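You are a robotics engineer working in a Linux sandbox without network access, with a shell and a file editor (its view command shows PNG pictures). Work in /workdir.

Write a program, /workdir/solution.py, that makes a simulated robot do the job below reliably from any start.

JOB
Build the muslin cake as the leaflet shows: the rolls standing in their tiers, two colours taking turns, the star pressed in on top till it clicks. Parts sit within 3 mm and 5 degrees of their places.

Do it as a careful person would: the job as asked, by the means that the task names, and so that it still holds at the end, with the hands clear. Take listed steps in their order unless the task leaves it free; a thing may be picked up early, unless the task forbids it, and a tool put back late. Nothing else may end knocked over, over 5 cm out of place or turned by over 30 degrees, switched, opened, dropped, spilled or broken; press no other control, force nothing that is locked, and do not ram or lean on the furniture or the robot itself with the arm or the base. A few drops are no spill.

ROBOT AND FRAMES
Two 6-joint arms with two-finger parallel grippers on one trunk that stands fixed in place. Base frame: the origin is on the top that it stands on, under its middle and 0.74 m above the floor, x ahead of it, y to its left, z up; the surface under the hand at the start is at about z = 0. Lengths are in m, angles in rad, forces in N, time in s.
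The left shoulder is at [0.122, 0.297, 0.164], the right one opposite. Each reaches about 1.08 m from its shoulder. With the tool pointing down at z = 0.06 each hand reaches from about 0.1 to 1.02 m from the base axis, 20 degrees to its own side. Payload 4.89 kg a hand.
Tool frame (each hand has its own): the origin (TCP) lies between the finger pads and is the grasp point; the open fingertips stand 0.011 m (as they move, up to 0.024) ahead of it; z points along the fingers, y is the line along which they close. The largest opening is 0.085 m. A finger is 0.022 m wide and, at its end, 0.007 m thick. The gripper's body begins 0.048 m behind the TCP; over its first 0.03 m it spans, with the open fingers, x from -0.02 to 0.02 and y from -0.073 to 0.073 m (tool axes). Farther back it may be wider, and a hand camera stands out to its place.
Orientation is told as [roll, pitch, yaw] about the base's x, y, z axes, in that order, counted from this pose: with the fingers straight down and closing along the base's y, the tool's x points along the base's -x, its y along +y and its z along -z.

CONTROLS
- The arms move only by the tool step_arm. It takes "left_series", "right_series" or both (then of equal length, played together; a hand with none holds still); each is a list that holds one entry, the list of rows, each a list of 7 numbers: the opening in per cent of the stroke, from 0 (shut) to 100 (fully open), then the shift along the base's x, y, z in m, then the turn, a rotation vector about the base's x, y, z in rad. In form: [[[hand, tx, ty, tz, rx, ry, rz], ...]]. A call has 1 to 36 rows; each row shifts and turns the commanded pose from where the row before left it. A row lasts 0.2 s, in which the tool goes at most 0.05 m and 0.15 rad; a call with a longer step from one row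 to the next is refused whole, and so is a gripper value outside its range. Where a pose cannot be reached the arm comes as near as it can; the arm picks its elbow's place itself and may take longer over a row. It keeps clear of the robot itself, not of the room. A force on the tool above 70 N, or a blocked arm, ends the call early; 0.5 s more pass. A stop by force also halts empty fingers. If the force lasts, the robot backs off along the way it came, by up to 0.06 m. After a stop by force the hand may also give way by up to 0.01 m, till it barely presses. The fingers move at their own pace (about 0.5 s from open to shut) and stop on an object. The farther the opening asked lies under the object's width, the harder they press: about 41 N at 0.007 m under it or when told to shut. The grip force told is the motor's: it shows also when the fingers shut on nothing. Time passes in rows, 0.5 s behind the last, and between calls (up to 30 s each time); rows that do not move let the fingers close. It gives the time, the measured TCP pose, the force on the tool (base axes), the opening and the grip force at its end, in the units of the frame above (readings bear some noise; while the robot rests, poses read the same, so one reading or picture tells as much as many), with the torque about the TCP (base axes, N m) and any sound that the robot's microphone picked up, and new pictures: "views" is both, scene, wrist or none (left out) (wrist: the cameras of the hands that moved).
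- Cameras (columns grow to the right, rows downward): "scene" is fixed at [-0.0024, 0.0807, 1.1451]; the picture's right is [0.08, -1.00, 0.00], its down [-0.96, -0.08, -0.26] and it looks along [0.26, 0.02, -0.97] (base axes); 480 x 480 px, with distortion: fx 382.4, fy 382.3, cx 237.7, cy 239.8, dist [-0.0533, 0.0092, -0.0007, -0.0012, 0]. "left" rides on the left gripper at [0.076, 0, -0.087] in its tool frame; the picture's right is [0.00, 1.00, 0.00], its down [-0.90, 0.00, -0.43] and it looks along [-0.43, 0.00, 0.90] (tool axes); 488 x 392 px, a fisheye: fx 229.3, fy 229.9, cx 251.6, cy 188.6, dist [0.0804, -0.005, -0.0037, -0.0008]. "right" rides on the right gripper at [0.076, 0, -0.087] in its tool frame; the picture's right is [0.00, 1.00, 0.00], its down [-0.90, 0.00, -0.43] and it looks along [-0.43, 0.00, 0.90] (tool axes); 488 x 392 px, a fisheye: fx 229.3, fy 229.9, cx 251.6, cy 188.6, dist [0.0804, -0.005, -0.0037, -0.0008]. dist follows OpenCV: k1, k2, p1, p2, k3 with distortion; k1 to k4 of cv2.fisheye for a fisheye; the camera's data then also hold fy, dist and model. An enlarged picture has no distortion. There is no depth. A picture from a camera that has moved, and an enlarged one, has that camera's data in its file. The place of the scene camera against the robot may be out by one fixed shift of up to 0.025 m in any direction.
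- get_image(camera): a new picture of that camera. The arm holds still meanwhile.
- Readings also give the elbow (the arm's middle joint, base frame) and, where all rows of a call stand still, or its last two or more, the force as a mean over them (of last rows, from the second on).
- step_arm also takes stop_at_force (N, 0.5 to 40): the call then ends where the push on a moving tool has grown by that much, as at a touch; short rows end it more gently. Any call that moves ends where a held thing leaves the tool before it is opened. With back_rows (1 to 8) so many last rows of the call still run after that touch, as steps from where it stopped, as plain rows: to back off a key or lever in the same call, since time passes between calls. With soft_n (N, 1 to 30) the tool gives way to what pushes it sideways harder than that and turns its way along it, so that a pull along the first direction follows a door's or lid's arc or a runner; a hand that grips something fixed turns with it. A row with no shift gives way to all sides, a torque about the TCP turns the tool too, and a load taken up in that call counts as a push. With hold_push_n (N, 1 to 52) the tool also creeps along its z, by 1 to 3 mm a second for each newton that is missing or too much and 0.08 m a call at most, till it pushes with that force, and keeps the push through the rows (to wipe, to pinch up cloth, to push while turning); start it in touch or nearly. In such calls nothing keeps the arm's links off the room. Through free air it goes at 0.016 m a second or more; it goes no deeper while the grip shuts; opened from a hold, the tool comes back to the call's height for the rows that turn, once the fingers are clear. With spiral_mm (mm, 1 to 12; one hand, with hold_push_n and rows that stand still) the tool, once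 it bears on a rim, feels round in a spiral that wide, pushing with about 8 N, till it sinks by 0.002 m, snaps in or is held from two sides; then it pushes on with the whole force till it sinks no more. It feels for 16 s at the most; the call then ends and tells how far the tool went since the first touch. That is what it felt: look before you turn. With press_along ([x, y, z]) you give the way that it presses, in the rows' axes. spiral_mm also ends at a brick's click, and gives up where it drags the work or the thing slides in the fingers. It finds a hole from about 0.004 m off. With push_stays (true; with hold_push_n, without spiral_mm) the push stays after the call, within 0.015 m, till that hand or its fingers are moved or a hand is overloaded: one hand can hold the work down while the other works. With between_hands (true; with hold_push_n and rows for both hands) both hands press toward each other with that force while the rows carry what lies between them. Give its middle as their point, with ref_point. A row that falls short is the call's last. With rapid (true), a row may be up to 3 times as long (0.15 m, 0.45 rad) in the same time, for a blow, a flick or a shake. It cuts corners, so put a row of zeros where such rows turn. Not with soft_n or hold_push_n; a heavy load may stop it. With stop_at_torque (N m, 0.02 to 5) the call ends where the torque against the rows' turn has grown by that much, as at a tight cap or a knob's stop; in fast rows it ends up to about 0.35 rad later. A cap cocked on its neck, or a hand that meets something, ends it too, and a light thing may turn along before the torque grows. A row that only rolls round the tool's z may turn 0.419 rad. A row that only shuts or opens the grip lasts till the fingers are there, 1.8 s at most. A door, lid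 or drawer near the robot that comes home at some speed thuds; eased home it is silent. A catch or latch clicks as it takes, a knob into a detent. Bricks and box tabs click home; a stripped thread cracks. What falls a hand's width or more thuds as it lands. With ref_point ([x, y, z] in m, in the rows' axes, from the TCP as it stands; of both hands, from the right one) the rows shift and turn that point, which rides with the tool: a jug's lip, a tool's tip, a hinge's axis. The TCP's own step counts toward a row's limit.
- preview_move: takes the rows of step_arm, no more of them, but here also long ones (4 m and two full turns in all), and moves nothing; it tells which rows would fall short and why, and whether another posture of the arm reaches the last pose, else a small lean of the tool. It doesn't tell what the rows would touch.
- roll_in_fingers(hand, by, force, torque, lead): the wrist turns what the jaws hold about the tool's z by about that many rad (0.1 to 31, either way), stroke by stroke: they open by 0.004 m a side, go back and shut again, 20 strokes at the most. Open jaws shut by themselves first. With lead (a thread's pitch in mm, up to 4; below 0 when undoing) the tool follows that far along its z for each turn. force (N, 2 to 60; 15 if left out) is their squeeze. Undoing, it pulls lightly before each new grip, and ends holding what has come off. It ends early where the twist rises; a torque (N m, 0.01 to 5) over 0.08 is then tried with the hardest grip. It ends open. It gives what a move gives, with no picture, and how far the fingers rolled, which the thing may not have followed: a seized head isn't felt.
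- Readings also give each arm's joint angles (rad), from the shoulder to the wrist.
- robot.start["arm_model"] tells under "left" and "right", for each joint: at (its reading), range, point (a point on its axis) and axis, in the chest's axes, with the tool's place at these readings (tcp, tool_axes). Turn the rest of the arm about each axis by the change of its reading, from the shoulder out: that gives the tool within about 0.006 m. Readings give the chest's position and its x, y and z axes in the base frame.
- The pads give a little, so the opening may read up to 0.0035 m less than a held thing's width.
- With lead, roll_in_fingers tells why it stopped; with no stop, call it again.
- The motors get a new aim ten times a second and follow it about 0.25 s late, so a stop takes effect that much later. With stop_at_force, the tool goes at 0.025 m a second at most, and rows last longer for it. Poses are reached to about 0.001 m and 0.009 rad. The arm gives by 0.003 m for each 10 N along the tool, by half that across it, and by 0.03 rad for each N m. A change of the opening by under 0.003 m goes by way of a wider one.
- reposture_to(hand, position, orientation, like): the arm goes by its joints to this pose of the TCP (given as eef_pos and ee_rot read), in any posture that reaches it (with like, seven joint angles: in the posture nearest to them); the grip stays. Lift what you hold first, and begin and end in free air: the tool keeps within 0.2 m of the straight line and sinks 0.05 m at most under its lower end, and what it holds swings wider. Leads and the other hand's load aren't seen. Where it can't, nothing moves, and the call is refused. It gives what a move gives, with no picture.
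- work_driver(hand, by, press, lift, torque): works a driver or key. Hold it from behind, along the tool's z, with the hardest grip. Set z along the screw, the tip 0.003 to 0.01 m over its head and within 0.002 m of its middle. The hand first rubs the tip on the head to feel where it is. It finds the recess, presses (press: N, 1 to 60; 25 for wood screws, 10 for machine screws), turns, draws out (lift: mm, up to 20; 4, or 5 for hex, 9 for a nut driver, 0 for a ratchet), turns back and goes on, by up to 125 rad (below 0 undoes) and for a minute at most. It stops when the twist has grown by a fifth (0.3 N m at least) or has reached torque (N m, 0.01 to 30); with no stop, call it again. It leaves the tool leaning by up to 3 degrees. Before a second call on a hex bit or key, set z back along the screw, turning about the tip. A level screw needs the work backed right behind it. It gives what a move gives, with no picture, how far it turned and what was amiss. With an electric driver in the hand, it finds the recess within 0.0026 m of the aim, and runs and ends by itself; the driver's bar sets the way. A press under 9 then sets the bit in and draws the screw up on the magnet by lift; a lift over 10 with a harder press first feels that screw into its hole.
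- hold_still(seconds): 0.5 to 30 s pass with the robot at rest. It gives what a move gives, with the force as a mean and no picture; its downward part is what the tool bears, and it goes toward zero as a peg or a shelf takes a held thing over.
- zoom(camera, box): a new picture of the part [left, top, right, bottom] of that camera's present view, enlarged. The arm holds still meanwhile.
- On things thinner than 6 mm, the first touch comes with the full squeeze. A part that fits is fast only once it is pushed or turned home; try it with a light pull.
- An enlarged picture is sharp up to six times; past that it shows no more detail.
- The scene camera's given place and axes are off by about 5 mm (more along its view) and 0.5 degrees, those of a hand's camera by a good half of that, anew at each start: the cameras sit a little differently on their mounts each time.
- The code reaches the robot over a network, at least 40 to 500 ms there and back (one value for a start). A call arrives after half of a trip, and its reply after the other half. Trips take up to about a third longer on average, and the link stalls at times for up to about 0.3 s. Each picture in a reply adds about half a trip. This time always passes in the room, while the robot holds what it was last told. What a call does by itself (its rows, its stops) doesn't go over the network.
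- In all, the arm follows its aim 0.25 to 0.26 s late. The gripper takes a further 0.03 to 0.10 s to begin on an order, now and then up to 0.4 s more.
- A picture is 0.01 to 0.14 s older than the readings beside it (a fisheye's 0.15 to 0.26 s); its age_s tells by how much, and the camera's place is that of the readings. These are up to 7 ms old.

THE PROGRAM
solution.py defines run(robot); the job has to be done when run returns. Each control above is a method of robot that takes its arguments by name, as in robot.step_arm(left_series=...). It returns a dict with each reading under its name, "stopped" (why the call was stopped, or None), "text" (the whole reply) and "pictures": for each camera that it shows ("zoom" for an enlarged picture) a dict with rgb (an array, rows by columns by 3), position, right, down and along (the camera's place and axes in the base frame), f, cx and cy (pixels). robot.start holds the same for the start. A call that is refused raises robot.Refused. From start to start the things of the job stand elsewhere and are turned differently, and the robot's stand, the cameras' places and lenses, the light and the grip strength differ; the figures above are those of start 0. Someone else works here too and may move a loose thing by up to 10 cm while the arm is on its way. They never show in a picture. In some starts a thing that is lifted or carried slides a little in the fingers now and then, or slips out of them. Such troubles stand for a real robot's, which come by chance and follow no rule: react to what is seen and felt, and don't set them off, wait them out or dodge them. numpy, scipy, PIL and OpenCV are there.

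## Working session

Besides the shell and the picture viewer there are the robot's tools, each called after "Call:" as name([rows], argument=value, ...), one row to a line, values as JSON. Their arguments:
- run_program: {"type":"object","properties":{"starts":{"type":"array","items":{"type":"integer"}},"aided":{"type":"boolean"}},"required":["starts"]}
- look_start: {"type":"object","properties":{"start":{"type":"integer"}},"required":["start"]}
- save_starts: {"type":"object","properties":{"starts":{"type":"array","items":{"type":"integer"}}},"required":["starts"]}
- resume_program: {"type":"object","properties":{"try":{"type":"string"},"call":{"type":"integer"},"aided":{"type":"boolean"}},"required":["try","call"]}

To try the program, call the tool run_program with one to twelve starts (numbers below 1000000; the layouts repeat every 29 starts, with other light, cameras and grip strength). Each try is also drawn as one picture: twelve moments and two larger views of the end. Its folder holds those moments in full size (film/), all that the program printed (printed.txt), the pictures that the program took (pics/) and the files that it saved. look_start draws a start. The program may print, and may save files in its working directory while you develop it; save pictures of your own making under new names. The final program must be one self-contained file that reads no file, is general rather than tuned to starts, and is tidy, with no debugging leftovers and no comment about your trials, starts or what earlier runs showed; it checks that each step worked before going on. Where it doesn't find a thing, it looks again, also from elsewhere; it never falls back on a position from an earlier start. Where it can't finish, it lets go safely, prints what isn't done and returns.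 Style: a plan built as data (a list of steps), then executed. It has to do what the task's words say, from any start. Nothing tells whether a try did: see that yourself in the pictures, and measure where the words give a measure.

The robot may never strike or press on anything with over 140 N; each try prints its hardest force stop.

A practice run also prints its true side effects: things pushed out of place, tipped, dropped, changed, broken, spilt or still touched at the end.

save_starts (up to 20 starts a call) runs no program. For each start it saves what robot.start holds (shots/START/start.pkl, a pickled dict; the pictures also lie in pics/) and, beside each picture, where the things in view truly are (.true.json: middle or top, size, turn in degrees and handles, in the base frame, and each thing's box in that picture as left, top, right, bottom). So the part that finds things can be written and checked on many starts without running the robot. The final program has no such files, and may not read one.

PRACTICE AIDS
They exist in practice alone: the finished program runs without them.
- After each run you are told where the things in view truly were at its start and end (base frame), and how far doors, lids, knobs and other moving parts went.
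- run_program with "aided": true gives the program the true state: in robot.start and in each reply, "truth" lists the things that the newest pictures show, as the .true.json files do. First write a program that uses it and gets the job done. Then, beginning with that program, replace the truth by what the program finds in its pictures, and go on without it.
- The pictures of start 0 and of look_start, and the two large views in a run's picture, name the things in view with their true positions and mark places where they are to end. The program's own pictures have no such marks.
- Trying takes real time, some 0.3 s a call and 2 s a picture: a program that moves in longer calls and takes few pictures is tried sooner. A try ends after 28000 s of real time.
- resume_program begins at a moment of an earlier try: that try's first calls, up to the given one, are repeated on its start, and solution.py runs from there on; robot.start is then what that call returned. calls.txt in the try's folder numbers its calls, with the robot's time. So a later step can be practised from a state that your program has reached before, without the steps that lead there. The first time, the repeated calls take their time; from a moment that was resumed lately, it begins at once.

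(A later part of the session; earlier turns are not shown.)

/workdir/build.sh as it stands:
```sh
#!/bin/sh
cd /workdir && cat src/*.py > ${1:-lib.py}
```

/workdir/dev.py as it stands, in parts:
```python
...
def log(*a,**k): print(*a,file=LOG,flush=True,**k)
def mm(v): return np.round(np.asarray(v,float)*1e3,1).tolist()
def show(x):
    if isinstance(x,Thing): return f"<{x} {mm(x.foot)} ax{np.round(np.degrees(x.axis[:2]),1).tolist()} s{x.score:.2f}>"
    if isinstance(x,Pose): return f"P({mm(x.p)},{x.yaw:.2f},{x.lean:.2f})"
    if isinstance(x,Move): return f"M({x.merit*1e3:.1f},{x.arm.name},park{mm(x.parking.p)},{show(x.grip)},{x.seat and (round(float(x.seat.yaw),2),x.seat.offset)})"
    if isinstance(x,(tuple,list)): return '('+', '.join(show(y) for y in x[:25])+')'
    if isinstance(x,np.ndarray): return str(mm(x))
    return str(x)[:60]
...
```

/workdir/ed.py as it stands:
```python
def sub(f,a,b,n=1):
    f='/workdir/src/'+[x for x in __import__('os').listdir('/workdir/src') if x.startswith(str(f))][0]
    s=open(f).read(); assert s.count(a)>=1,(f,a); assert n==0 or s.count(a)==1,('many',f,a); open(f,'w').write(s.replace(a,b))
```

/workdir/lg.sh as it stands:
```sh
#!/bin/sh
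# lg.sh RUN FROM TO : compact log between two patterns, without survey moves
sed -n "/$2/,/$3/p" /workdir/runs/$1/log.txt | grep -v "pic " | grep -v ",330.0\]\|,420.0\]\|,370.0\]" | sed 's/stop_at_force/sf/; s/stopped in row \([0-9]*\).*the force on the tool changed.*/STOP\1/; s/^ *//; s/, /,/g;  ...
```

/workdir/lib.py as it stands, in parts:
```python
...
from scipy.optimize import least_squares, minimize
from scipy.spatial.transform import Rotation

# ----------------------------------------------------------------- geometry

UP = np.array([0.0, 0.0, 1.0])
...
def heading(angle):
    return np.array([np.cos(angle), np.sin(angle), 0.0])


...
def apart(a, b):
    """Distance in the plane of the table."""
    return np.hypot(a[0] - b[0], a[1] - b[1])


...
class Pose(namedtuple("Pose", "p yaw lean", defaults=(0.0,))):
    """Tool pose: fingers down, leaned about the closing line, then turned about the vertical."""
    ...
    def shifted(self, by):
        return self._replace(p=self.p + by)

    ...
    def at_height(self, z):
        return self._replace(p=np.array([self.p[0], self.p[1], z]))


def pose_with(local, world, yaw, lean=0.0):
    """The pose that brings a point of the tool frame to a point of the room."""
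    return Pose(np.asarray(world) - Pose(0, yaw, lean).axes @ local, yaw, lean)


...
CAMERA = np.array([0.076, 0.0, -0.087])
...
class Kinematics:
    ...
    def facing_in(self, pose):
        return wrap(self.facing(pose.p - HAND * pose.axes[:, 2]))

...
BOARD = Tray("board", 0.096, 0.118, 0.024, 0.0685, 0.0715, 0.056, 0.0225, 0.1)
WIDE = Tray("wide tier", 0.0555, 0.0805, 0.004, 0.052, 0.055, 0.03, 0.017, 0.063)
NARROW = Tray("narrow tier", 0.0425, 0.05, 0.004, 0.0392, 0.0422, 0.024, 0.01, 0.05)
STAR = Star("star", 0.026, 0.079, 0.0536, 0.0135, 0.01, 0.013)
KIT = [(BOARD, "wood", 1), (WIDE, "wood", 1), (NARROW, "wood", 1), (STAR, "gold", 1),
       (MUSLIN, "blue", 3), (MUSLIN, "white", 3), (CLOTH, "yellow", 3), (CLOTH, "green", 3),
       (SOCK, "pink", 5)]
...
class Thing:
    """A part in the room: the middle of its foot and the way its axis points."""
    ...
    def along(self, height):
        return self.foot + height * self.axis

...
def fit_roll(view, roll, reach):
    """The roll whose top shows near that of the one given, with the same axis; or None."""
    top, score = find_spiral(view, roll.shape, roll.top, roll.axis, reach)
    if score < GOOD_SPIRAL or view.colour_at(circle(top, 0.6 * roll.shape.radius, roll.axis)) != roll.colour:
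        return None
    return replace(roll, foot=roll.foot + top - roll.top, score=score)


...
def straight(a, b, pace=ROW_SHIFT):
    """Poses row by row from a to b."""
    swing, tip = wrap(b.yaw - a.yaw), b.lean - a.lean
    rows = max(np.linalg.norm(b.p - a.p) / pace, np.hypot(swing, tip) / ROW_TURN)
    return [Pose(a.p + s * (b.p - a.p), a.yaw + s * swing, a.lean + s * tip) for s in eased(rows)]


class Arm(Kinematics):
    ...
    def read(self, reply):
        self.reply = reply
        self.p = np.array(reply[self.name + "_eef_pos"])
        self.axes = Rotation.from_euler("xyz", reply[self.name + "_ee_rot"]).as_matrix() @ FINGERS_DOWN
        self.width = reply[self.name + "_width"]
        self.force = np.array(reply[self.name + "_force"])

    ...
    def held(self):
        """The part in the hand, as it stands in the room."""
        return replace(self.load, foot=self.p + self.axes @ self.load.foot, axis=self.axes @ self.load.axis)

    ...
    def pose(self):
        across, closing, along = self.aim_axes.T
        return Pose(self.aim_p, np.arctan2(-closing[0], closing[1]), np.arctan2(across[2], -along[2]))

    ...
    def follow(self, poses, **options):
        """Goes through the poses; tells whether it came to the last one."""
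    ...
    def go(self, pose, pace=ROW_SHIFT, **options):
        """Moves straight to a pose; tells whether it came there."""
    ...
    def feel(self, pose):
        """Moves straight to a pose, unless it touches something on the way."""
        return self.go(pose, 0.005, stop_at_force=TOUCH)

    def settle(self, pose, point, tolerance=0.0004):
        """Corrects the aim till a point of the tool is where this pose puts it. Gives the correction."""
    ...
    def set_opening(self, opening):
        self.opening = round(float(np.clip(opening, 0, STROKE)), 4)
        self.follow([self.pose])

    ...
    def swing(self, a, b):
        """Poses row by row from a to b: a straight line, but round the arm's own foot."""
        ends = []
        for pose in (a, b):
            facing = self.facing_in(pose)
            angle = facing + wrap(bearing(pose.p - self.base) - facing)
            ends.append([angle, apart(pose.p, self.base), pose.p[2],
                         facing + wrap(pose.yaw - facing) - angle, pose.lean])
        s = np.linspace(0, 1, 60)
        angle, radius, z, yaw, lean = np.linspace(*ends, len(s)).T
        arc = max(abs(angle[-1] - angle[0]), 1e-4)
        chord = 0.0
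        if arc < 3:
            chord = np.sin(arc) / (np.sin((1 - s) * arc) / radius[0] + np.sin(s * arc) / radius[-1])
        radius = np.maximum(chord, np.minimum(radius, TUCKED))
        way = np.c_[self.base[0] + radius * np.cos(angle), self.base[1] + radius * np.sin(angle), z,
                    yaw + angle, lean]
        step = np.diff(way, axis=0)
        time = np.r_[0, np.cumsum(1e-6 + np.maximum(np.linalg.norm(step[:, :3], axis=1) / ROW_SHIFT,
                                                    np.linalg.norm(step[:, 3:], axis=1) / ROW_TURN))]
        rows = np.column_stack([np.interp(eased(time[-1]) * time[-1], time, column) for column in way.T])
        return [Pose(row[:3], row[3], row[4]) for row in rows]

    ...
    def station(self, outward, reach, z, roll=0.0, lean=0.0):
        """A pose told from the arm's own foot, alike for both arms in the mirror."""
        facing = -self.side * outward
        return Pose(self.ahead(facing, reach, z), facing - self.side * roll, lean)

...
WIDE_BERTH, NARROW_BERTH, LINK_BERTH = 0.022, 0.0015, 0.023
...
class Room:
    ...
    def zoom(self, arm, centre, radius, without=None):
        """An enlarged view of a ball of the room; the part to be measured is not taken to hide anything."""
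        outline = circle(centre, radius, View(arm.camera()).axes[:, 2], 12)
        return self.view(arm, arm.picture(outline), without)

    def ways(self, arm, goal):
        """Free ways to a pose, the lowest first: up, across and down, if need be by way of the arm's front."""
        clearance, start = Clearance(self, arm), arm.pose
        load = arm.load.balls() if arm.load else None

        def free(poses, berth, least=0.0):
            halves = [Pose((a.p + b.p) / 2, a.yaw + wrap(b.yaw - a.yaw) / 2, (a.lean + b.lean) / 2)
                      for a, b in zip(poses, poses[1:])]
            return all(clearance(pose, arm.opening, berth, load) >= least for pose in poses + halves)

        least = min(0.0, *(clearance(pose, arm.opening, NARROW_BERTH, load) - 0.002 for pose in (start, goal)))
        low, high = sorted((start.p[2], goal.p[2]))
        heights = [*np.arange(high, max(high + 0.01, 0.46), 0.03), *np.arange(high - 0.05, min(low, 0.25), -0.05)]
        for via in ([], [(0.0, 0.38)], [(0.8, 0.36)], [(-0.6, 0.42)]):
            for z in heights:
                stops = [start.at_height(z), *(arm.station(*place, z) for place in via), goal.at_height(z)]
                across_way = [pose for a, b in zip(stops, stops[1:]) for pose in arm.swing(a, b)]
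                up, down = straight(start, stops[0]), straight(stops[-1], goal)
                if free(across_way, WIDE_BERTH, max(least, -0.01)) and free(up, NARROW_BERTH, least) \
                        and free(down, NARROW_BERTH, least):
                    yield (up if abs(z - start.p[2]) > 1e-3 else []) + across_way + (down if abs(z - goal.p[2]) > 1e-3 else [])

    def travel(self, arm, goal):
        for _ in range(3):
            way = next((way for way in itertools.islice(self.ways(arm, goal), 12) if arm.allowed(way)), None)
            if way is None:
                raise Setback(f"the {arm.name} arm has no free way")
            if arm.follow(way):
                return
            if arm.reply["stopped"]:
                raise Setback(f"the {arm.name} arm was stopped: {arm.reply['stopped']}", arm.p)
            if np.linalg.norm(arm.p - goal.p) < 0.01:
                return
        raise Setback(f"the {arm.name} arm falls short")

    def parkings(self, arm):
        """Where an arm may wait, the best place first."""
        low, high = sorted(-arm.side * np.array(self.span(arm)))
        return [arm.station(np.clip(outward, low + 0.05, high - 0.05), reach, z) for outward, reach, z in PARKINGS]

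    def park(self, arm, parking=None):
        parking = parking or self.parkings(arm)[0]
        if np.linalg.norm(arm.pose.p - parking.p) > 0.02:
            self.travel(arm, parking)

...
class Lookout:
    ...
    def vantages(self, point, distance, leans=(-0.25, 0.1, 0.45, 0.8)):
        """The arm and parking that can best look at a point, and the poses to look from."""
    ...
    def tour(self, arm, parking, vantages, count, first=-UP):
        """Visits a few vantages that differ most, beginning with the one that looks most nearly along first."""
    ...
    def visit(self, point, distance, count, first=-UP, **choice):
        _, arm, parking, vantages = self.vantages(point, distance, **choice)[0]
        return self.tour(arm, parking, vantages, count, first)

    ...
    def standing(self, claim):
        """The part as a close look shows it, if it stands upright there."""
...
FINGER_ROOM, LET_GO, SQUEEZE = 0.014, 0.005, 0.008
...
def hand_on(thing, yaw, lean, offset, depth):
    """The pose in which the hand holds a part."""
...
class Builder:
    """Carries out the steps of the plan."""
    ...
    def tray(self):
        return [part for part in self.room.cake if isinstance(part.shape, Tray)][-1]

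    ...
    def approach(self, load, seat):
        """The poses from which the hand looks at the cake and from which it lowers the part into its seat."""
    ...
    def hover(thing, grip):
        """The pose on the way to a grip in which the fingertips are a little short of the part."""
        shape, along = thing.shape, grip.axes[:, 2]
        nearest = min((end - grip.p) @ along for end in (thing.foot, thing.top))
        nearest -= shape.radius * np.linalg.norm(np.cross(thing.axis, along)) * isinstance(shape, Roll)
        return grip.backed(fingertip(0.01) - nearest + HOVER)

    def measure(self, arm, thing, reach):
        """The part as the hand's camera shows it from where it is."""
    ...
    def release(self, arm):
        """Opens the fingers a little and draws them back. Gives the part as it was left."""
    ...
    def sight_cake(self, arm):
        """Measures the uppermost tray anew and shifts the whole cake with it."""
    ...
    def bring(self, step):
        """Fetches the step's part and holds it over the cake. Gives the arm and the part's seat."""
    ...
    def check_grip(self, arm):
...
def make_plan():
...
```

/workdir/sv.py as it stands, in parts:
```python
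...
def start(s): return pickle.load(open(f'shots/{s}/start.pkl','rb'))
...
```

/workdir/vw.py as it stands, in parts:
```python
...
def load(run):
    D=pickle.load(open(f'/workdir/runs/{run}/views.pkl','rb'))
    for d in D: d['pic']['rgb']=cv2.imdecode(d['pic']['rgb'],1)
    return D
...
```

```bash
cd /workdir && ./lg.sh 012_start12 "== stand muslin 1" "== stand muslin 4" 150 | grep -v "^choose" | awk '/== stand muslin 2/{p=1} p' | head -75; grep -n "spiral" runs/012_start2/log.txt | cut -c150-900
```

```text
== stand muslin 2 (white) in the board clock 212.1 461.6 cpu 111 wall 421
mv 278 r 11 P([357.8,104.6,129.2],1.57,0.00) err [2.0,-0.4,-2.4] [-3,-1,-4] F [-0.1,0.0,-0.1] w 58.5   
fit_roll <white muslin [357.8,100.6,0.0] s0.88> -> <white muslin [357.8,100.3,0.0] s0.89> 0.0s
mv 280 r 3 P([357.8,104.3,103.2],1.57,0.00) err [0.4,-0.5,-1.8] [-3,-1,-4] F [0.8,0.0,0.0] w 58.0   
mv 281 r 1 P([357.4,104.8,103.2],1.57,0.00) err [0.1,0.0,-1.6] [-5,-1,-4] F [-0.9,-0.3,0.4] w 58.4   
mv 282 r 8 P([357.4,104.8,72.6],1.57,0.00) err [-0.3,-0.4,0.2] [-5,-1,-4] F [0.0,-0.6,0.2] w 57.9 sf   
mv 283 r 1 P([357.4,104.8,72.6],1.57,0.00) err [-0.3,-0.4,0.6] [-3,-1,-4] F [0.0,-0.3,0.7] w 43.3   
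mv 284 r 3 P([357.4,104.8,84.6],1.57,0.00) err [-0.5,-0.7,0.2] [-3,-1,-4] F [-0.2,-0.1,0.1] w 43.3   
mv 285 r 5 P([357.4,104.8,141.2],1.57,0.00) err [0.9,-1.4,-0.3] [-5,-1,-4] F [1.0,1.4,-0.2] w 43.3   
mv 287 r 9 P([425.2,-1.5,227.2],1.53,0.00) err [1.0,-0.9,-1.7] [-4,-4,-2] F [-0.8,-0.3,-0.4] w 43.3   
fit_tray <board [422.5,-65.2,0.0] s1.35> -> <board [422.1,-65.2,0.0] s1.00> 0.1s
fit_roll <white muslin [426.3,-6.8,152.3] ax[-0.2,0.2] s0.88> -> <white muslin [426.0,-7.3,152.3] ax[-0.2,0.2] s0.83> 0.0s
mv 290 r 4 P([444.9,-18.2,197.2],1.53,0.00) err [1.9,-0.2,-1.6] [-2,-2,0] F [0.3,0.7,-0.1] w 43.3   
mv 291 r 1 P([443.0,-17.8,197.2],1.53,0.00) err [1.3,-0.4,-1.1] [-2,-4,0] F [0.6,-1.2,-1.0] w 43.3   
mv 292 r 14 P([443.0,-17.8,136.2],1.53,0.00) err [1.7,-0.9,-0.6] [-4,-1,0] F [0.1,0.3,-0.1] w 43.3 sf   
mv 293 r 1 P([443.1,-20.7,132.2],1.53,0.00) err [1.6,-0.7,-0.4] [-2,-2,0] F [0.4,0.1,-0.6] w 43.3 sf   
mv 294 r 1 P([443.1,-20.3,132.2],1.53,0.00) err [1.5,-1.0,-0.3] [-2,-3,0] F [-0.1,0.2,-0.3] w 43.3   
mv 295 r 10 P([443.1,-20.3,95.2],1.53,0.00) err [1.0,-0.8,1.9] [-4,-2,0] F [0.1,-1.1,0.7] w 43.3 sf STOP10
mv 296 r 1 P([444.1,-21.1,97.1],1.53,0.01) err [0.0,0.0,0.0] [0,-2,0] F [0.3,0.4,0.1] w 49.4   
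mv 297 r 8 P([444.1,-20.9,127.2],1.53,0.01) err [-0.7,1.0,0.8] [2,-4,0] F [-0.8,-0.6,0.1] w 49.4 sf   
mv 298 r 3 P([444.1,-20.7,153.2],1.53,0.01) err [-0.5,0.8,-1.0] [2,-4,0] F [0.3,0.3,0.2] w 49.4   
fit_roll <white muslin [444.4,-25.7,24.0] s0.83> -> <white muslin [443.7,-25.1,24.0] s0.88> 0.0s
== stand muslin 3 (blue) in the board clock 212.1 494.5 cpu 112 wall 442
mv 301 r 37 P([181.4,-843.8,420.0],-1.60,0.00) err [0.7,16.0,-0.6] [4,0,22] F [-0.9,0.2,0.8] w 49.4   
mv 303 r 1 P([181.4,-843.8,420.0],-1.60,0.00) err [1.0,-1.5,1.1] [0,2,1] F [-0.5,0.3,0.5] w 49.4   
mv 306 l 30 P([249.7,297.8,129.2],5.50,0.00) err [-1.1,1.0,1.5] [4,4,-4] F [-0.2,0.1,0.3] w 58.3   
fit_roll <blue muslin [252.5,295.0,0.0] s0.80> -> <blue muslin [252.2,297.2,0.0] s0.83> 0.0s
mv 308 l 3 P([249.4,300.0,103.2],-0.79,0.00) err [-0.7,-0.3,1.1] [4,4,-4] F [0.2,0.3,0.4] w 58.3   
mv 309 l 1 P([250.0,300.4,103.2],-0.79,0.00) err [-0.3,-0.3,-0.2] [4,4,-4] F [-0.5,1.0,0.1] w 58.3   
mv 310 l 8 P([250.0,300.4,72.6],-0.79,0.00) err [-1.3,0.7,0.4] [4,4,-2] F [1.0,-0.7,0.2] w 58.3 sf   
mv 311 l 1 P([250.0,300.4,72.6],-0.79,0.00) err [-1.2,0.7,0.9] [4,4,-2] F [-0.2,0.1,-0.3] w 43.2   
mv 312 l 3 P([250.0,300.4,84.6],-0.79,0.00) err [-1.2,1.5,0.3] [4,4,-4] F [0.1,-0.2,0.5] w 43.2   
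mv 313 l 5 P([250.0,300.4,141.2],-0.79,0.00) err [-0.8,2.7,1.0] [4,4,-4] F [-0.2,-0.4,0.1] w 43.2   
mv 315 l 18 P([475.4,-99.8,227.5],-0.58,0.01) err [-1.4,1.0,-1.2] [6,1,-9] F [-0.2,0.0,-0.5] w 43.2   
fit_tray <board [422.1,-65.2,0.0] s1.35> -> <board [422.9,-65.5,0.0] s1.00> 0.1s
fit_roll <blue muslin [478.3,-101.2,152.8] ax[0.0,-0.4] s0.80> -> <blue muslin [478.2,-100.1,152.8] ax[0.0,-0.4] s0.84> 0.0s
mv 318 l 7 P([393.4,-23.0,197.5],-0.58,0.00) err [-1.7,0.7,1.0] [5,-1,-9] F [0.0,0.2,-1.3] w 43.2   
mv 319 l 1 P([394.8,-23.9,197.5],-0.58,0.00) err [-1.9,1.2,0.6] [6,1,-9] F [0.3,-0.6,-1.3] w 43.2   
mv 320 l 1 P([395.3,-24.6,197.5],-0.58,0.00) err [-2.7,1.9,0.7] [6,1,-9] F [0.3,1.1,0.3] w 43.2   
mv 321 l 1 P([396.0,-25.2,197.5],-0.58,0.00) err [-2.1,1.8,0.3] [6,1,-9] F [-0.5,-0.4,0.0] w 43.2   
mv 322 l 14 P([396.0,-25.2,136.5],-0.58,0.00) err [-1.6,1.4,-0.3] [6,1,-9] F [1.1,-0.4,0.7] w 43.2 sf   
mv 323 l 1 P([398.6,-26.6,132.5],-0.58,0.00) err [-2.5,2.4,-0.4] [7,2,-9] F [-0.2,0.9,-0.9] w 43.2 sf STOP1
mv 324 l 1 P([396.1,-24.8,132.1],-0.59,0.01) err [0.1,0.4,0.0] [-4,4,0] F [-1.1,2.8,0.8] w 43.2   
mv 325 l 9 P([396.1,-24.8,95.5],-0.58,0.00) err [0.4,-0.5,18.9] [-5,0,0] F [0.1,1.5,0.3] w 43.2 sf STOP6
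!! SETBACK ('the blue muslin did not go down into its place',)
mv 326 l 14 P([396.6,-25.4,174.4],-0.58,0.00) err [0.6,-0.5,-51.5] [-1,3,0] F [-0.6,-0.8,0.1] w 43.2 sf STOP4
mv 328 l 13 P([375.8,99.2,103.5],-0.58,0.00) err [-1.3,1.4,0.4] [4,0,0] F [-0.2,0.1,-0.8] w 43.2   
mv 329 l 10 P([375.8,99.2,65.5],-0.58,0.00) err [-1.2,-0.6,8.0] [3,1,0] F [-0.6,0.4,1.0] w 43.2 sf STOP9
mv 330 l 1 P([374.6,98.6,73.5],-0.58,0.01) err [0.0,0.0,0.0] [2,-1,0] F [0.6,0.7,0.3] w 49.5   
mv 331 l 8 P([374.8,98.5,103.3],-0.58,0.01) err [0.8,1.1,-0.3] [2,-1,0] F [-0.8,0.0,0.5] w 49.5 sf   
mv 332 l 3 P([374.9,98.4,129.3],-0.58,0.01) err [1.1,-0.5,0.5] [2,-1,0] F [-0.8,-0.1,-0.2] w 49.5   
mv 334 l 31 P([181.4,843.6,420.0],1.60,0.00) err [-0.8,-0.6,0.7] [0,0,2] F [0.0,0.3,-0.3] w 49.5   
mv 337 l 16 P([122.0,742.5,330.0],0.30,0.35) err [1.0,-1.3,-0.8] [0,-5,3] F [0.2,0.0,-0.9] w 49.5   
mv 341 l 7 P([122.0,742.5,330.0],0.30,-0.30) err [0.8,0.8,0.4] [3,2,1] F [-0.3,0.3,0.3] w 49.5   
mv 345 l 9 P([365.8,837.4,330.0],-0.30,-0.30) err [0.7,1.2,-1.8] [-3,1,2] F [-0.1,0.3,-1.0] w 49.5   
mv 349 l 15 P([365.8,837.4,330.0],1.20,0.70) err [0.6,-0.2,0.1] [0,0,-1] F [-0.2,-0.1,-0.7] w 49.5   
mv 353 l 14 P([442.6,768.2,330.0],2.50,-0.30) err [1.3,0.1,-0.3] [2,3,-3] F [0.0,-0.2,0.3] w 49.5   
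mv 357 l 10 P([480.3,452.2,330.0],1.90,-0.30) err [-2.7,1.3,0.4] [3,-1,3] F [0.1,-0.3,0.2] w 49.5   
mv 361 l 14 P([415.8,425.0,330.0],0.40,0.35) err [1.8,0.4,0.8] [2,-5,-2] F [-0.1,-0.1,-0.2] w 49.5   
mv 365 l 17 P([425.1,209.1,330.0],-1.70,0.70) err [0.2,0.9,0.9] [-3,1,-1] F [-0.2,0.1,0.2] w 49.5   
mv 369 l 9 P([375.9,140.7,330.0],-1.90,-0.30) err [1.5,-0.5,-0.8] [-3,-2,2] F [-0.4,-0.1,0.2] w 49.5   
mv 373 l 9 P([109.0,95.1,330.0],-1.00,-0.30) err [1.3,0.3,1.6] [-2,-7,1] F [-0.4,-1.0,-0.5] w 49.5   
mv 377 l 7 P([116.0,-94.7,330.0],-1.20,-0.30) err [0.8,-1.3,-0.8] [1,3,0] F [0.9,0.3,0.4] w 49.5   
mv 380 l 34 P([181.4,843.6,420.0],1.60,0.00) err [2.0,0.5,1.8] [5,0,-1] F [0.5,-0.7,-0.4] w 49.5   
mv 383 r 16 P([122.0,-742.7,330.0],-0.30,0.35) err [0.3,-2.1,1.8] [-1,2,-2] F [-0.1,0.5,0.1] w 49.4   
mv 387 r 7 P([122.0,-742.7,330.0],-0.30,-0.30) err [2.5,-2.4,1.6] [-3,-1,0] F [0.4,-0.5,0.1] w 49.4   
mv 391 r 10 P([365.8,-837.6,330.0],0.30,-0.30) err [-1.4,1.1,0.1] [4,4,-1] F [0.1,0.4,-0.3] w 49.4   
mv 395 r 15 P([365.8,-837.6,330.0],-1.20,0.70) err [-1.9,-0.5,-0.7] [1,3,0] F [-0.2,0.9,-1.1] w 49.4   
mv 399 r 14 P([442.6,-768.4,330.0],-2.50,-0.30) err [-1.7,-1.1,-0.4] [-2,-3,0] F [-0.4,-0.8,-0.1] w 49.4   
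mv 403 r 10 P([480.3,-452.4,330.0],-1.90,-0.30) err [-2.1,2.6,-1.1] [-5,2,-1] F [-0.3,0.2,-0.4] w 49.4   
mv 407 r 15 P([415.8,-425.2,330.0],-0.40,0.35) err [0.5,-2.3,0.2] [5,7,3] F [-0.4,-0.7,-0.2] w 49.4   
mv 411 r 17 P([425.1,-209.3,330.0],1.70,0.70) err [2.1,-3.5,0.0] [-11,4,0] F [-0.6,-0.3,-0.1] w 49.4   
mv 415 r 9 P([375.9,-140.9,330.0],1.90,-0.30) err [-0.5,-0.4,0.3] [1,-2,-7] F [0.1,-0.2,0.6] w 49.4   
mv 419 r 9 P([109.0,-95.3,330.0],1.00,-0.30) err [-0.8,-0.2,1.0] [5,-9,-3] F [-0.1,0.8,0.3] w 49.4   
mv 423 r 7 P([116.0,94.5,330.0],1.20,-0.30) err [-1.6,1.7,1.9] [-3,-1,-5] F [-0.6,0.0,0.2] w 49.4   
row 3 (left hand): it sank and bears again, or is held from two sides; the commanded pose is now the measured one {'the left tool went since the first touch': [-0.0006, 0.0022, 0.0002], 'stopped in row 3 (left hand)': 'it sank and bears again, or is held from two sides; the commanded pose is now the measured one'} clock: 1336.8 | left_eef_pos: [0.3193, -0.0272, 0.1622] | left_ee_rot: [-0.014, 0.002, -0.782] | left_force: [0.3, -0.8, 0.4] | left_mean force: [0.43, 0.25, 6.36] | left_torque: [-0.01, 0.04, 0.02] | left_width: 0.0343 | left_grip_force: 41.6 | left_joint angles: [0.777, 0.122, 0.0, 1.93, 2.049, 1.557, -0.005] | left_elbow: [0.0912, 0.3789, 0.5842] | right_eef_pos: [0.1831, -0.8432, 0.4177] | right_ee_rot: [0.009, 0.007, -1.601] |
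t tool went since the first touch': [0.0, -0.0004, -0.0004]} clock: 1689.7 | left_eef_pos: [0.1791, 0.8409, 0.4201] | left_ee_rot: [-0.002, -0.003, 1.593] | left_force: [0.0, 0.5, -0.3] | left_mean force: [0.0, 0.03, 0.02] | left_torque: [0.0, -0.02, -0.01] | left_width: 0.0383 | left_grip_force: 0.1 | left_joint angles: [-1.607, -0.162, 0.0, 1.532, 1.374, 1.569, -0.014] | left_elbow: [0.0704, 0.3513, 0.5839] | right_eef_pos: [0.3184, -0.0277, 0.2134] | right_ee_rot: [-0.004, 0.051, -0.789] | right_force: [-0.6, -3.2, 6.4] | right_mean force: [-0.81, -0.98, 7.38] | right_torque: [-0.23, -0.05, -0.02] | right_width: 0.0197 | right_grip_force: 43.4 | right_joint angles: [0.672, -0.047, 0.0, 1.963, 1.906, 1.52, 1.461] | right_elbow: [0.0386, -0
```

View /workdir/runs/012_start2/film.png

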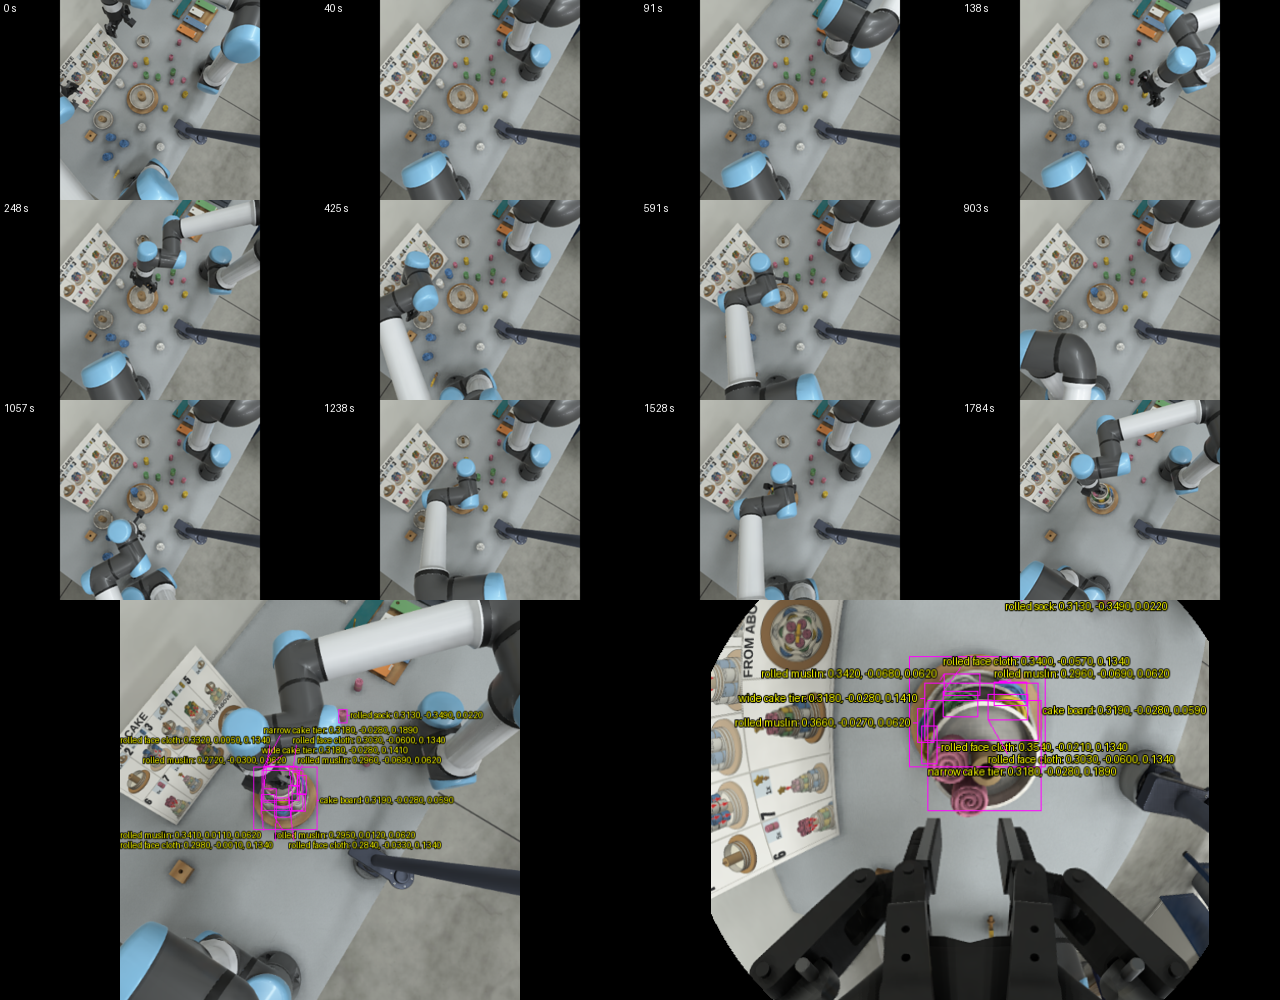

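```bash
cd /workdir
sed -n '/== find/,/== stand muslin 1/p' runs/012_start2/log.txt | grep -A24 "^loose" | cut -c1-120; ./lg.sh 012_start2 "== put the narrow" "XXXX" 150 | grep -v "^mv [0-9]* . 1 " | head -40; tail -22 runs/012_start2/log.txt | grep -v "\^\^" | cut -c1-150 | head -14; ./lg.sh 012_start4 "== stand muslin 3" XXX 150 | head -12
```

```text
loose
   <wide tier [442.5, 202.5, 0.0] ax[0.0, 0.0] s1.34>
   <narrow tier [532.5, -352.5, 0.0] ax[0.0, 0.0] s1.18>
   <blue muslin [337.5, 260.0, 0.0] ax[0.0, 0.0] s0.84>
   <blue muslin [292.5, 355.0, 0.0] ax[0.0, 0.0] s0.82>
   <blue muslin [255.0, 247.5, 0.0] ax[0.0, 0.0] s0.80>
   <pink sock [222.5, -212.5, 0.0] ax[0.0, 0.0] s0.79>
   <pink sock [167.5, -257.5, 0.0] ax[0.0, 0.0] s0.78>
   <pink sock [475.0, -185.0, 0.0] ax[0.0, 0.0] s0.78>
   <green face cloth [310.0, -190.0, 0.0] ax[0.0, 0.0] s0.77>
   <green face cloth [250.0, -267.5, 0.0] ax[0.0, 0.0] s0.77>
   <green face cloth [377.5, -162.5, 0.0] ax[0.0, 0.0] s0.75>
   <pink sock [312.5, -347.5, 0.0] ax[0.0, 0.0] s0.75>
   <yellow face cloth [167.5, -47.5, 0.0] ax[0.0, 0.0] s0.75>
   <pink sock [325.0, -470.0, 0.0] ax[0.0, 0.0] s0.75>
   <yellow face cloth [115.0, -182.5, 0.0] ax[0.0, 0.0] s0.74>
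   <yellow face cloth [430.0, -242.5, 0.0] ax[0.0, 0.0] s0.73>
   <white muslin [220.7, 118.8, 0.0] ax[0.0, 0.0] s0.84>
   <white muslin [75.8, 154.7, 0.0] ax[0.0, 0.0] s0.81>
   <white muslin [478.6, -28.3, 0.0] ax[0.0, 0.0] s0.86>
   <board [320.0, -27.5, 0.0] ax[0.0, 0.0] s1.39>
leaflets [array([ 0.53      , -0.936     ,  0.36884534]), array([0.54      , 0.        , 0.30445942])] 955
== stand muslin 1 (blue) in the board clock 231.1 309.3 cpu 85 wall 305
== put the narrow tier on the peg clock 1596.1 1637.1 cpu 171 wall 1192
choose -> (<narrow tier [532.5,-355.0,0.0] s1.13>,M(11.9,right,park[181.7,843.6,420.0],P([532.5,-355.0,50.0],5.50,0.00),(5.5,0.0))) 0.3s
mv 932 r 16 P([532.5,-355.0,104.2],5.50,0.00) err [1.0,-0.5,2.5] [6,-1,-2] F [0.3,0.0,0.3] w 33.9   
fit_tray <narrow tier [532.5,-355.0,0.0] s1.13> -> <narrow tier [530.3,-353.6,0.0] s0.97> 0.1s
mv 934 r 3 P([530.3,-353.6,78.2],-0.79,0.00) err [0.4,0.5,1.4] [8,-2,-2] F [-0.3,-0.5,0.6] w 33.9   
mv 936 r 8 P([529.9,-354.1,50.0],-0.79,0.00) err [-0.4,0.9,-0.8] [7,-3,-4] F [0.2,0.0,0.4] w 33.9 sf   
mv 938 r 3 P([529.9,-354.1,62.0],-0.79,0.00) err [-0.3,0.3,-0.5] [7,-3,-4] F [-0.6,1.0,0.4] w 19.7   
mv 939 r 5 P([529.9,-354.1,116.2],-0.79,0.00) err [-1.5,-0.4,0.2] [7,-3,-4] F [-0.2,-0.4,-0.4] w 19.7   
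mv 941 r 16 P([376.1,-84.8,265.8],-0.79,0.00) err [0.2,1.3,1.5] [5,-5,-4] F [-0.8,0.5,-0.8] w 19.7   
fit_tray <wide tier [319.7,-28.4,100.0] s0.88> -> <wide tier [319.2,-28.5,100.0] s0.99> 0.1s
fit_tray <narrow tier [376.8,-83.5,218.0] ax[-0.3,-0.3] s1.13> -> <narrow tier [378.1,-84.8,216.4] ax[-1.0,1.1] s0.87> 0.1s
mv 944 r 6 P([318.5,-27.9,237.5],-0.79,0.03) err [0.3,-0.0,0.4] [-2,-2,-4] F [-0.3,0.0,0.3] w 19.7   
mv 949 r 7 P([318.9,-27.7,212.0],-0.79,0.03) err [-0.6,0.0,12.7] [-2,-2,-4] F [0.0,-0.2,0.8] w 19.7 sf STOP5
mv 950 r 3 P([318.3,-27.7,224.7],-0.79,0.03) err [0.1,0.0,-11.3] [15,20,0] F [-0.6,-3.2,6.4] w 19.7 hold_push_n spiral_mm  {'the right tool went since
mv 953 r 8 P([319.2,-28.6,240.6],-0.79,0.05) err [0.3,1.6,-0.4] [4,7,9] F [-0.1,0.4,0.2] w 24.4 sf   
mv 954 r 3 P([320.1,-29.5,266.6],-0.79,0.05) err [0.6,1.9,-1.3] [6,6,9] F [0.1,0.0,-0.4] w 24.4   
fit_tray <narrow tier [319.2,-28.5,163.0] s0.87> -> <narrow tier [317.8,-27.2,163.0] s0.98> 0.1s
== stand sock 1 (pink) in the narrow tier clock 1596.1 1697.0 cpu 172 wall 1256
choose -> (<pink sock [222.5,-210.0,0.0] s0.75>,M(11.3,right,park[181.7,843.6,420.0],P([226.0,-208.0,50.6],0.52,0.00),(0.5,0.004))) 0.4s
mv 958 r 17 P([226.0,-208.0,98.2],0.52,0.00) err [-0.9,1.2,-0.5] [0,10,3] F [-0.8,-0.2,0.3] w 40.3   
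fit_roll <pink sock [222.5,-210.0,0.0] s0.75> -> <pink sock [223.3,-211.7,0.0] s0.88> 0.1s
mv 960 r 3 P([226.7,-209.7,72.2],0.52,0.00) err [-0.9,-0.1,1.1] [0,10,3] F [-0.4,0.5,0.1] w 40.3   
mv 962 r 6 P([227.6,-209.6,50.6],0.52,0.00) err [0.5,0.5,-0.7] [0,10,3] F [-0.1,0.4,-0.8] w 40.3 sf   
mv 964 r 3 P([227.6,-209.6,62.6],0.52,0.00) err [0.4,-0.5,-0.4] [1,9,3] F [-0.2,-0.2,0.9] w 27.0   
mv 965 r 4 P([227.6,-209.6,110.2],0.52,0.00) err [-0.8,-0.2,-0.8] [0,10,3] F [0.3,0.0,-0.3] w 27.0   
mv 967 r 16 P([374.9,1.6,299.9],0.50,0.01) err [3.0,1.0,-0.2] [2,7,5] F [0.4,0.3,-0.2] w 27.0   
fit_tray <narrow tier [319.2,-28.5,163.0] s0.87> -> <narrow tier [318.0,-27.0,163.0] s0.99> 0.1s
fit_roll <pink sock [372.4,-0.1,248.8] ax[0.4,-0.1] s0.75> -> <pink sock [371.3,-0.1,248.8] ax[0.4,-0.1] s0.86> 0.0s
mv 970 r 4 P([351.3,-23.6,269.9],0.50,0.01) err [1.4,0.6,0.9] [2,7,3] F [-1.2,-0.1,-0.3] w 27.0   
mv 972 r 7 P([350.3,-24.2,244.9],0.50,0.01) err [0.9,0.4,-0.8] [1,9,5] F [-0.5,0.0,-0.6] w 27.0 sf   
mv 974 r 7 P([347.8,-24.3,215.9],0.50,0.01) err [0.4,0.8,2.8] [1,9,5] F [-0.2,0.2,0.3] w 27.0 sf STOP7
mv 976 r 6 P([348.5,-23.4,240.1],0.50,0.01) err [0.3,-0.7,-0.5] [-2,-3,-2] F [0.0,0.1,0.1] w 32.4 sf   
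mv 977 r 3 P([348.8,-23.2,266.1],0.50,0.01) err [-0.2,-0.1,-2.0] [-2,-3,0] F [0.7,0.4,0.1] w 32.4   
fit_roll <pink sock [342.5,-26.4,167.0] s0.86> -> <pink sock [342.4,-25.7,167.0] s0.90> 0.0s
== stand sock 2 (pink) in the narrow tier clock 1596.1 1736.2 cpu 173 wall 1284
choose -> (<pink sock [475.0,-185.0,0.0] s0.81>,M(11.3,right,park[181.7,843.6,420.0],P([475.0,-181.0,50.6],1.57,0.00),(1.74,0.004))) 0.5s
mv 981 r 16 P([475.0,-181.0,98.2],1.57,0.00) err [-0.4,0.2,-1.3] [-2,-4,2] F [-0.4,0.0,0.4] w 41.3   
fit_roll <pink sock [475.0,-185.0,0.0] s0.81> -> <pink sock [477.0,-184.4,0.0] s0.93> 0.0s
mv 983 r 3 P([477.0,-180.4,72.2],1.57,0.00) err [-0.3,-0.8,-1.2] [-2,-4,2] F [-0.5,-0.8,0.1] w 41.3   
mv 986 r 6 P([477.1,-180.2,50.6],1.57,0.00) err [0.8,-1.1,-0.6] [-2,-4,2] F [-0.6,-0.7,-0.3] w 41.3 sf   
    self.travel(arm, parking)
  File "solution.py", line 986, in travel
    if arm.follow(way):
  File "solution.py", line 1679, in follow
    try: return _follow(self,poses,**o)
  File "solution.py", line 779, in follow
    self.read(self.robot.step_arm(**self.rows(part), **options))
  File "solution.py", line 1708, in g
    NCALL[0]+=1; r=f(**k)
    return self._answer()
Refused: row 9 steps farther than a row can; nothing moved
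== stand muslin 3 (blue) in the board clock 213.7 389.0 cpu 86 wall 357
choose -> (<blue muslin [517.5,312.5,0.0] s0.76>,M(11.4,right,park[181.6,843.9,420.0],P([514.0,314.5,72.6],2.62,0.00),(2.57,0.004))) 0.7s
mv 229 r 13 P([514.0,314.5,129.2],2.62,0.00) err [0.5,0.8,1.9] [-1,5,-2] F [0.3,0.2,0.3] w 58.4   
fit_roll <blue muslin [517.5,312.5,0.0] s0.76> -> <blue muslin [520.8,310.5,0.0] s0.88> 0.0s
mv 231 r 3 P([517.4,312.5,103.2],2.62,0.00) err [0.1,1.2,0.5] [0,6,-3] F [-0.4,0.2,0.1] w 58.4   
mv 232 r 1 P([517.2,311.4,103.2],2.62,0.00) err [0.5,0.9,0.7] [0,4,-3] F [0.4,-0.2,-1.2] w 58.4   
mv 233 r 8 P([517.2,311.4,72.6],2.62,0.00) err [-0.1,1.1,0.3] [0,4,-3] F [0.0,-0.3,0.3] w 58.4 sf   
mv 234 r 1 P([517.2,311.4,72.6],2.62,0.00) err [-0.1,1.0,0.6] [0,4,-3] F [-0.5,-1.0,2.9] w 44.0   
mv 235 r 3 P([517.2,311.4,84.6],2.62,0.00) err [-0.2,1.4,0.2] [-1,5,-3] F [-0.5,-0.5,-0.4] w 44.0   
mv 236 r 5 P([517.2,311.4,141.2],2.62,0.00) err [0.7,1.1,-0.6] [0,6,-3] F [-0.8,-0.8,-0.4] w 44.0   
!! SETBACK ('the right arm has no free way',)
mv 237 r 14 P([517.2,311.4,201.2],2.62,0.00) err [0.3,1.1,-0.4] [0,4,-3] F [-0.6,0.4,-0.5] w 44.0 sf   
```

```bash
cd /workdir && grep -c leant runs/012_*/log.txt; grep leant runs/012_start2/log.txt | cut -c1-220|head -3; python3 - <<'E'
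from ed import sub
sub(50,'''        arc = max(abs(angle[-1] - angle[0]), 1e-4)
        chord = 0.0
        if arc < 3:
            chord = np.sin(arc) / (np.sin((1 - s) * arc) / radius[0] + np.sin(s * arc) / radius[-1])
''','''        arc = np.clip(abs(angle[-1] - angle[0]), 1e-4, 2.5)
        chord = np.sin(arc) / (np.sin((1 - s) * arc) / radius[0] + np.sin(s * arc) / radius[-1])
''')
sub(60,'''        """Free ways to a pose, the lowest first: up, across and down, if need be by way of the arm's front."""''',
'''        """Free ways to a pose, the plainest first: up, across and down, if need be with a detour."""''')
s=open('src/60_room.py').read()
a=s.index("        low, high = sorted((start.p[2], goal.p[2]))"); b=s.index("    def travel(")
s=s[:a]+'''        for stops in self.routes(arm, start, goal):
            up, down = straight(start, stops[0]), straight(stops[-1], goal)
            if free(up, NARROW_BERTH, least) and free(down, NARROW_BERTH, least):
                over = [pose for a, b in zip(stops, stops[1:]) for pose in arm.swing(a, b)]
                if free(over, WIDE_BERTH, max(least, -0.01)):
                    yield (up if len(up) > 1 or abs(up[0].p[2] - start.p[2]) > 1e-3 else []) + over + (
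                        down if abs(stops[-1].p[2] - goal.p[2]) > 1e-3 else [])

    @staticmethod
    def routes(arm, start, goal):
        """The corners of ways to try: level ones, then ones by way of points spread over the arm's range."""
        high = max(start.p[2], goal.p[2])
        for z in np.arange(high, max(high + 0.01, 0.46), 0.03):
            yield [start.at_height(z), goal.at_height(z)]
        first, last = (-arm.side * arm.facing_in(pose) for pose in (start, goal))
        for share, reach, z, rise, fall in Halton(5, scramble=False).random(60)[1:]:
            via = arm.station(first + share * (last - first), 0.26 + 0.3 * reach, 0.24 + 0.24 * z)
            yield [start.at_height(start.p[2] + rise * (via.p[2] - start.p[2])), via,
                   goal.at_height(goal.p[2] + fall * (via.p[2] - goal.p[2]))]

'''+s[b:]
s=s.replace("(up if len(up) > 1 or abs(up[0].p[2] - start.p[2]) > 1e-3 else [])","(up if abs(stops[0].p[2] - start.p[2]) > 1e-3 else [])")
open('src/60_room.py','w').write(s)
sub(10,'from scipy.spatial.transform import Rotation\n','from scipy.spatial.transform import Rotation\nfrom scipy.stats.qmc import Halton\n')
E
./build.sh; cat > known.py <<'E'
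# known.py RUN -> python source that presets what the survey of that run found
import sys,re,numpy as np,vw
def src(run):
    D=vw.load(run); m={d['arm']:(d['mount'].tolist(),np.array(d['tint'],float).tolist()) for d in D}
    t=open(f'/workdir/runs/{run}/log.txt').read(); t=t[t.index('== find'):]; t=t[t.index('\nloose'):]; t=t[:t.index('\n==')] if '\n==' in t else t
    L=[(n,eval(p)) for n,p in re.findall(r'<([a-z ]+) (\[.*?\]) ax',t)]
    lf=[[float(x) for x in g.split(',')] for g in re.findall(r'array\(\[(.*?)\]\)',t)]
    return repr((m,L,lf))
PRE='''
def preset(B,data):
    m,L,lf=data; R=B.room
    for a in R.arms: a.mount,a.tint=map(np.array,m[a.name])
    for n,p in L:
        shape,colour=[(s,c) for s,c,_ in KIT if n in (s.name,c+' '+s.name)][0]
        (R.cake if shape is BOARD else R.loose).append(Thing(shape,colour,np.array(p)/1000,UP,1.))
    R.leaflets=[np.array(x) for x in lf]; R.wall=max(x[0] for x in lf)+.19
def near(R,x,y): return min(R.loose,key=lambda t:apart(t.foot,(x,y)))
'''
E
cat > x1.py <<'E'
def exp_bias(B):
    R=B.room; L,A=R.arms
    R.loose.append(Thing(STAR,'gold',np.array([.195,.397,0]),UP))
    R.park(L); 
    for _ in B.lookout.tour(A,R.parkings(L)[0],[v for c in B.lookout.vantages(R.cake[0].along(.04),.25) if c[1] is A for v in c[3]],6):
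        R.zoom(A,R.cake[0].along(.056),.09)
    for xy in [(.221,.118),(.25,-.268),(.325,-.47)]:
        t=near(R,*xy); sh=t.shape; log('ROLL',show(t))
        for yaw in (1.2,1.2-np.pi):
            A.opening=round(2*sh.radius+FINGER_ROOM,4)
            g=hand_on(t,yaw,0,0.004,sh.grip_depth); h=B.hover(t,g)
            R.travel(A,pose_with(CAMERA,t.top+.17*UP,yaw)); fit_roll(R.zoom(A,t.top,sh.radius+.012),t,.008)
            R.travel(A,h.shifted(.08*UP)); fit_roll(R.zoom(A,t.top,sh.radius+.012),t,.008)
            A.go(h,.02); f=fit_roll(R.zoom(A,t.top,sh.radius+.012),t,.008)
            t.foot=f.foot; g=hand_on(t,yaw,0,0.004,sh.grip_depth)
            A.go(g.shifted(.028*UP),.02); fit_roll(R.zoom(A,t.top,sh.radius+.012),t,.008)
            A.feel(g); fit_roll(R.zoom(A,t.top,sh.radius+.008),t,.006)
            if yaw<0:
                A.set_opening(2*sh.radius-SQUEEZE); fit_roll(R.zoom(A,t.top,sh.radius+.008),t,.006)
                A.set_opening(2*sh.radius+FINGER_ROOM); fit_roll(R.zoom(A,t.top,sh.radius+.008),t,.006)
            A.feel(h)
def exp_arm(B):
    R=B.room; L,A=R.arms; R.park(A)
    for P in (Pose(np.array([.395,-.023,.2]),-.58),Pose(np.array([.316,.16,.2]),-2.62)):
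        R.travel(L,P); log('STILL')
        for i in range(4): L.follow([L.pose]*(1,1,3,6)[i])
        for d in ([1,0,0],[0,1,0]):
            log('STEPS',d)
            for s in [.0005]*5+[-.0005]*6: L.follow([L.pose.shifted(s*np.array(d))])
        log('DOWN')
        for i in range(3): L.follow(straight(L.pose,L.pose.shifted(-.015*UP),.005),stop_at_force=3)
        log('UP')
        for i in range(3): L.follow(straight(L.pose,L.pose.shifted(.015*UP),.005)+[L.pose.shifted(.015*UP)]*3)
        log('WIGGLE')
        for i in range(4):
            p=L.pose; L.follow([p.shifted(r*heading(2.1*k+i)) for k,r in enumerate((.003,.0025,.002,.0015,.001,.0005,0,0))])
def exp_tier(B):
    R=B.room; L,A=R.arms; R.park(L)
    plan=make_plan()
    step=[s for s in plan if s.shape is WIDE][0]
    arm,seat=B.bring(step)
    _,entry,final=B.approach(arm.load,seat)
    for off,opt in [((0,0),{}),((.0012,0),dict(soft_n=1.5)),((0,-.002),dict(soft_n=1.5)),((-.0015,.0015),dict(soft_n=1.0)),((0,0),dict(soft_n=1.5))]:
        o=np.array([*off,0]); log('OFFSET',off,opt)
        arm.go(entry.shifted(o),.02); c=arm.settle(entry.shifted(o),arm.load.foot,.0003)
        for z in (.014,.008,-.002):
            ok=arm.follow(straight(arm.pose,arm.pose.at_height(final.p[2]+z),.003),stop_at_force=5,**opt); log(arm.reply['text'][:200] if 'soft' in arm.reply['text'] or 'gave' in arm.reply['text'] else '')
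            if opt: arm.aim_p,arm.aim_axes=arm.p,arm.axes
            log('foot',mm(arm.held.foot-seat.foot))
            if arm.reply['stopped']: break
        if off==(0,0) and opt: break
        arm.go(arm.pose.at_height(entry.p[2]),.01)
        R.travel(arm,B.approach(arm.load,seat)[0]); B.sight_cake(arm); B.check_grip(arm); seat=seat._replace(foot=B.tray.along(.1)); _,entry,final=B.approach(arm.load,seat)
    tier=replace(B.release(arm),foot=seat.foot,axis=UP); R.cake.append(tier); B.measure(arm,tier,.004)
    step=[s for s in plan if s.shape is NARROW][0]
    arm,seat=B.bring(step); _,entry,final=B.approach(arm.load,seat)
    arm.go(entry,.02); arm.settle(entry,arm.load.foot,.0003)
    arm.follow(straight(arm.pose,arm.pose.at_height(final.p[2]-.002),.003),stop_at_force=5,soft_n=1.5); arm.aim_p,arm.aim_axes=arm.p,arm.axes; log('foot',mm(arm.held.foot-seat.foot))
    tier=replace(B.release(arm),foot=seat.foot,axis=UP); R.cake.append(tier); B.measure(arm,tier,.004)
    star=[t for t in R.loose if t.shape is STAR][0]; f=B.lookout.standing(star); star.foot,star.yaw=f.foot,f.yaw
    step=[s for s in plan if s.shape is STAR][0]
    arm,seat=B.bring(step); _,entry,final=B.approach(arm.load,seat)
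    arm.go(entry,.02); arm.settle(entry,arm.load.foot,.0003)
    arm.follow(straight(arm.pose,arm.pose.at_height(final.p[2]-.002),.003),stop_at_force=4,soft_n=1.5); arm.aim_p,arm.aim_axes=arm.p,arm.axes; log('foot',mm(arm.held.foot-seat.foot))
    for force in (8,14,20,28):
        arm.follow(straight(arm.pose,arm.pose.shifted(-.012*UP),.001),stop_at_force=force); log('foot',mm(arm.held.foot-seat.foot),arm.reply['text'][:160],arm.reply['text'][-200:])
    B.release(arm); B.lookout.standing(Thing(STAR,'gold',seat.foot,UP)); 
    for a in B.lookout.visit(seat.foot+.04*UP,.2,2,heading(0),leans=(-.6,)): R.zoom(a,seat.foot+.03*UP,.06)
def run(robot):
    B=Builder(robot); x=robot.start['left_joint angles'][0]
    n={182:2,407:12,600:4}[min((182,407,600),key=lambda k:abs(k/1000-x))]
    preset(B,DATA[n]); {2:exp_bias,12:exp_arm,4:exp_tier}[n](B)
E
cat > mkx.sh <<'E'
#!/bin/sh
# mkx.sh x.py start:run ... -> solution.py = lib + experiment + dev wrapper
cd /workdir && ./build.sh && x=$1 && shift && python3 - "$x" "$@" <<'P'
import sys,known
d='{'+','.join(a.split(':')[0]+':'+known.src(a.split(':')[1]) for a in sys.argv[2:])+'}'
open('solution.py','w').write(open('lib.py').read()+known.PRE+'DATA='+d+'\n'+open(sys.argv[1]).read()+open('dev.py').read())
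P
E
chmod +x mkx.sh
./mkx.sh x1.py 2:012_start2 12:012_start12 4:012_start4; python3 -m pyflakes solution.py; grep -c star <(grep ^DATA solution.py); sed -n '/== find/,/== stand muslin 1/p' runs/012_start4/log.txt | grep "<star"
```

```text
runs/012_start12/log.txt:0
runs/012_start2/log.txt:0
runs/012_start4/log.txt:0
1
  fit_star <star [157.5, 127.5, 0.0] ax[0.0, 0.0] s0.67> -> <star [157.9, 127.4, -0.7] ax[0.0, 0.0] s0.93> 0.5s
   <star [157.9, 127.4, -0.7] ax[0.0, 0.0] s0.93>
python3.13: No module named pyflakes
```

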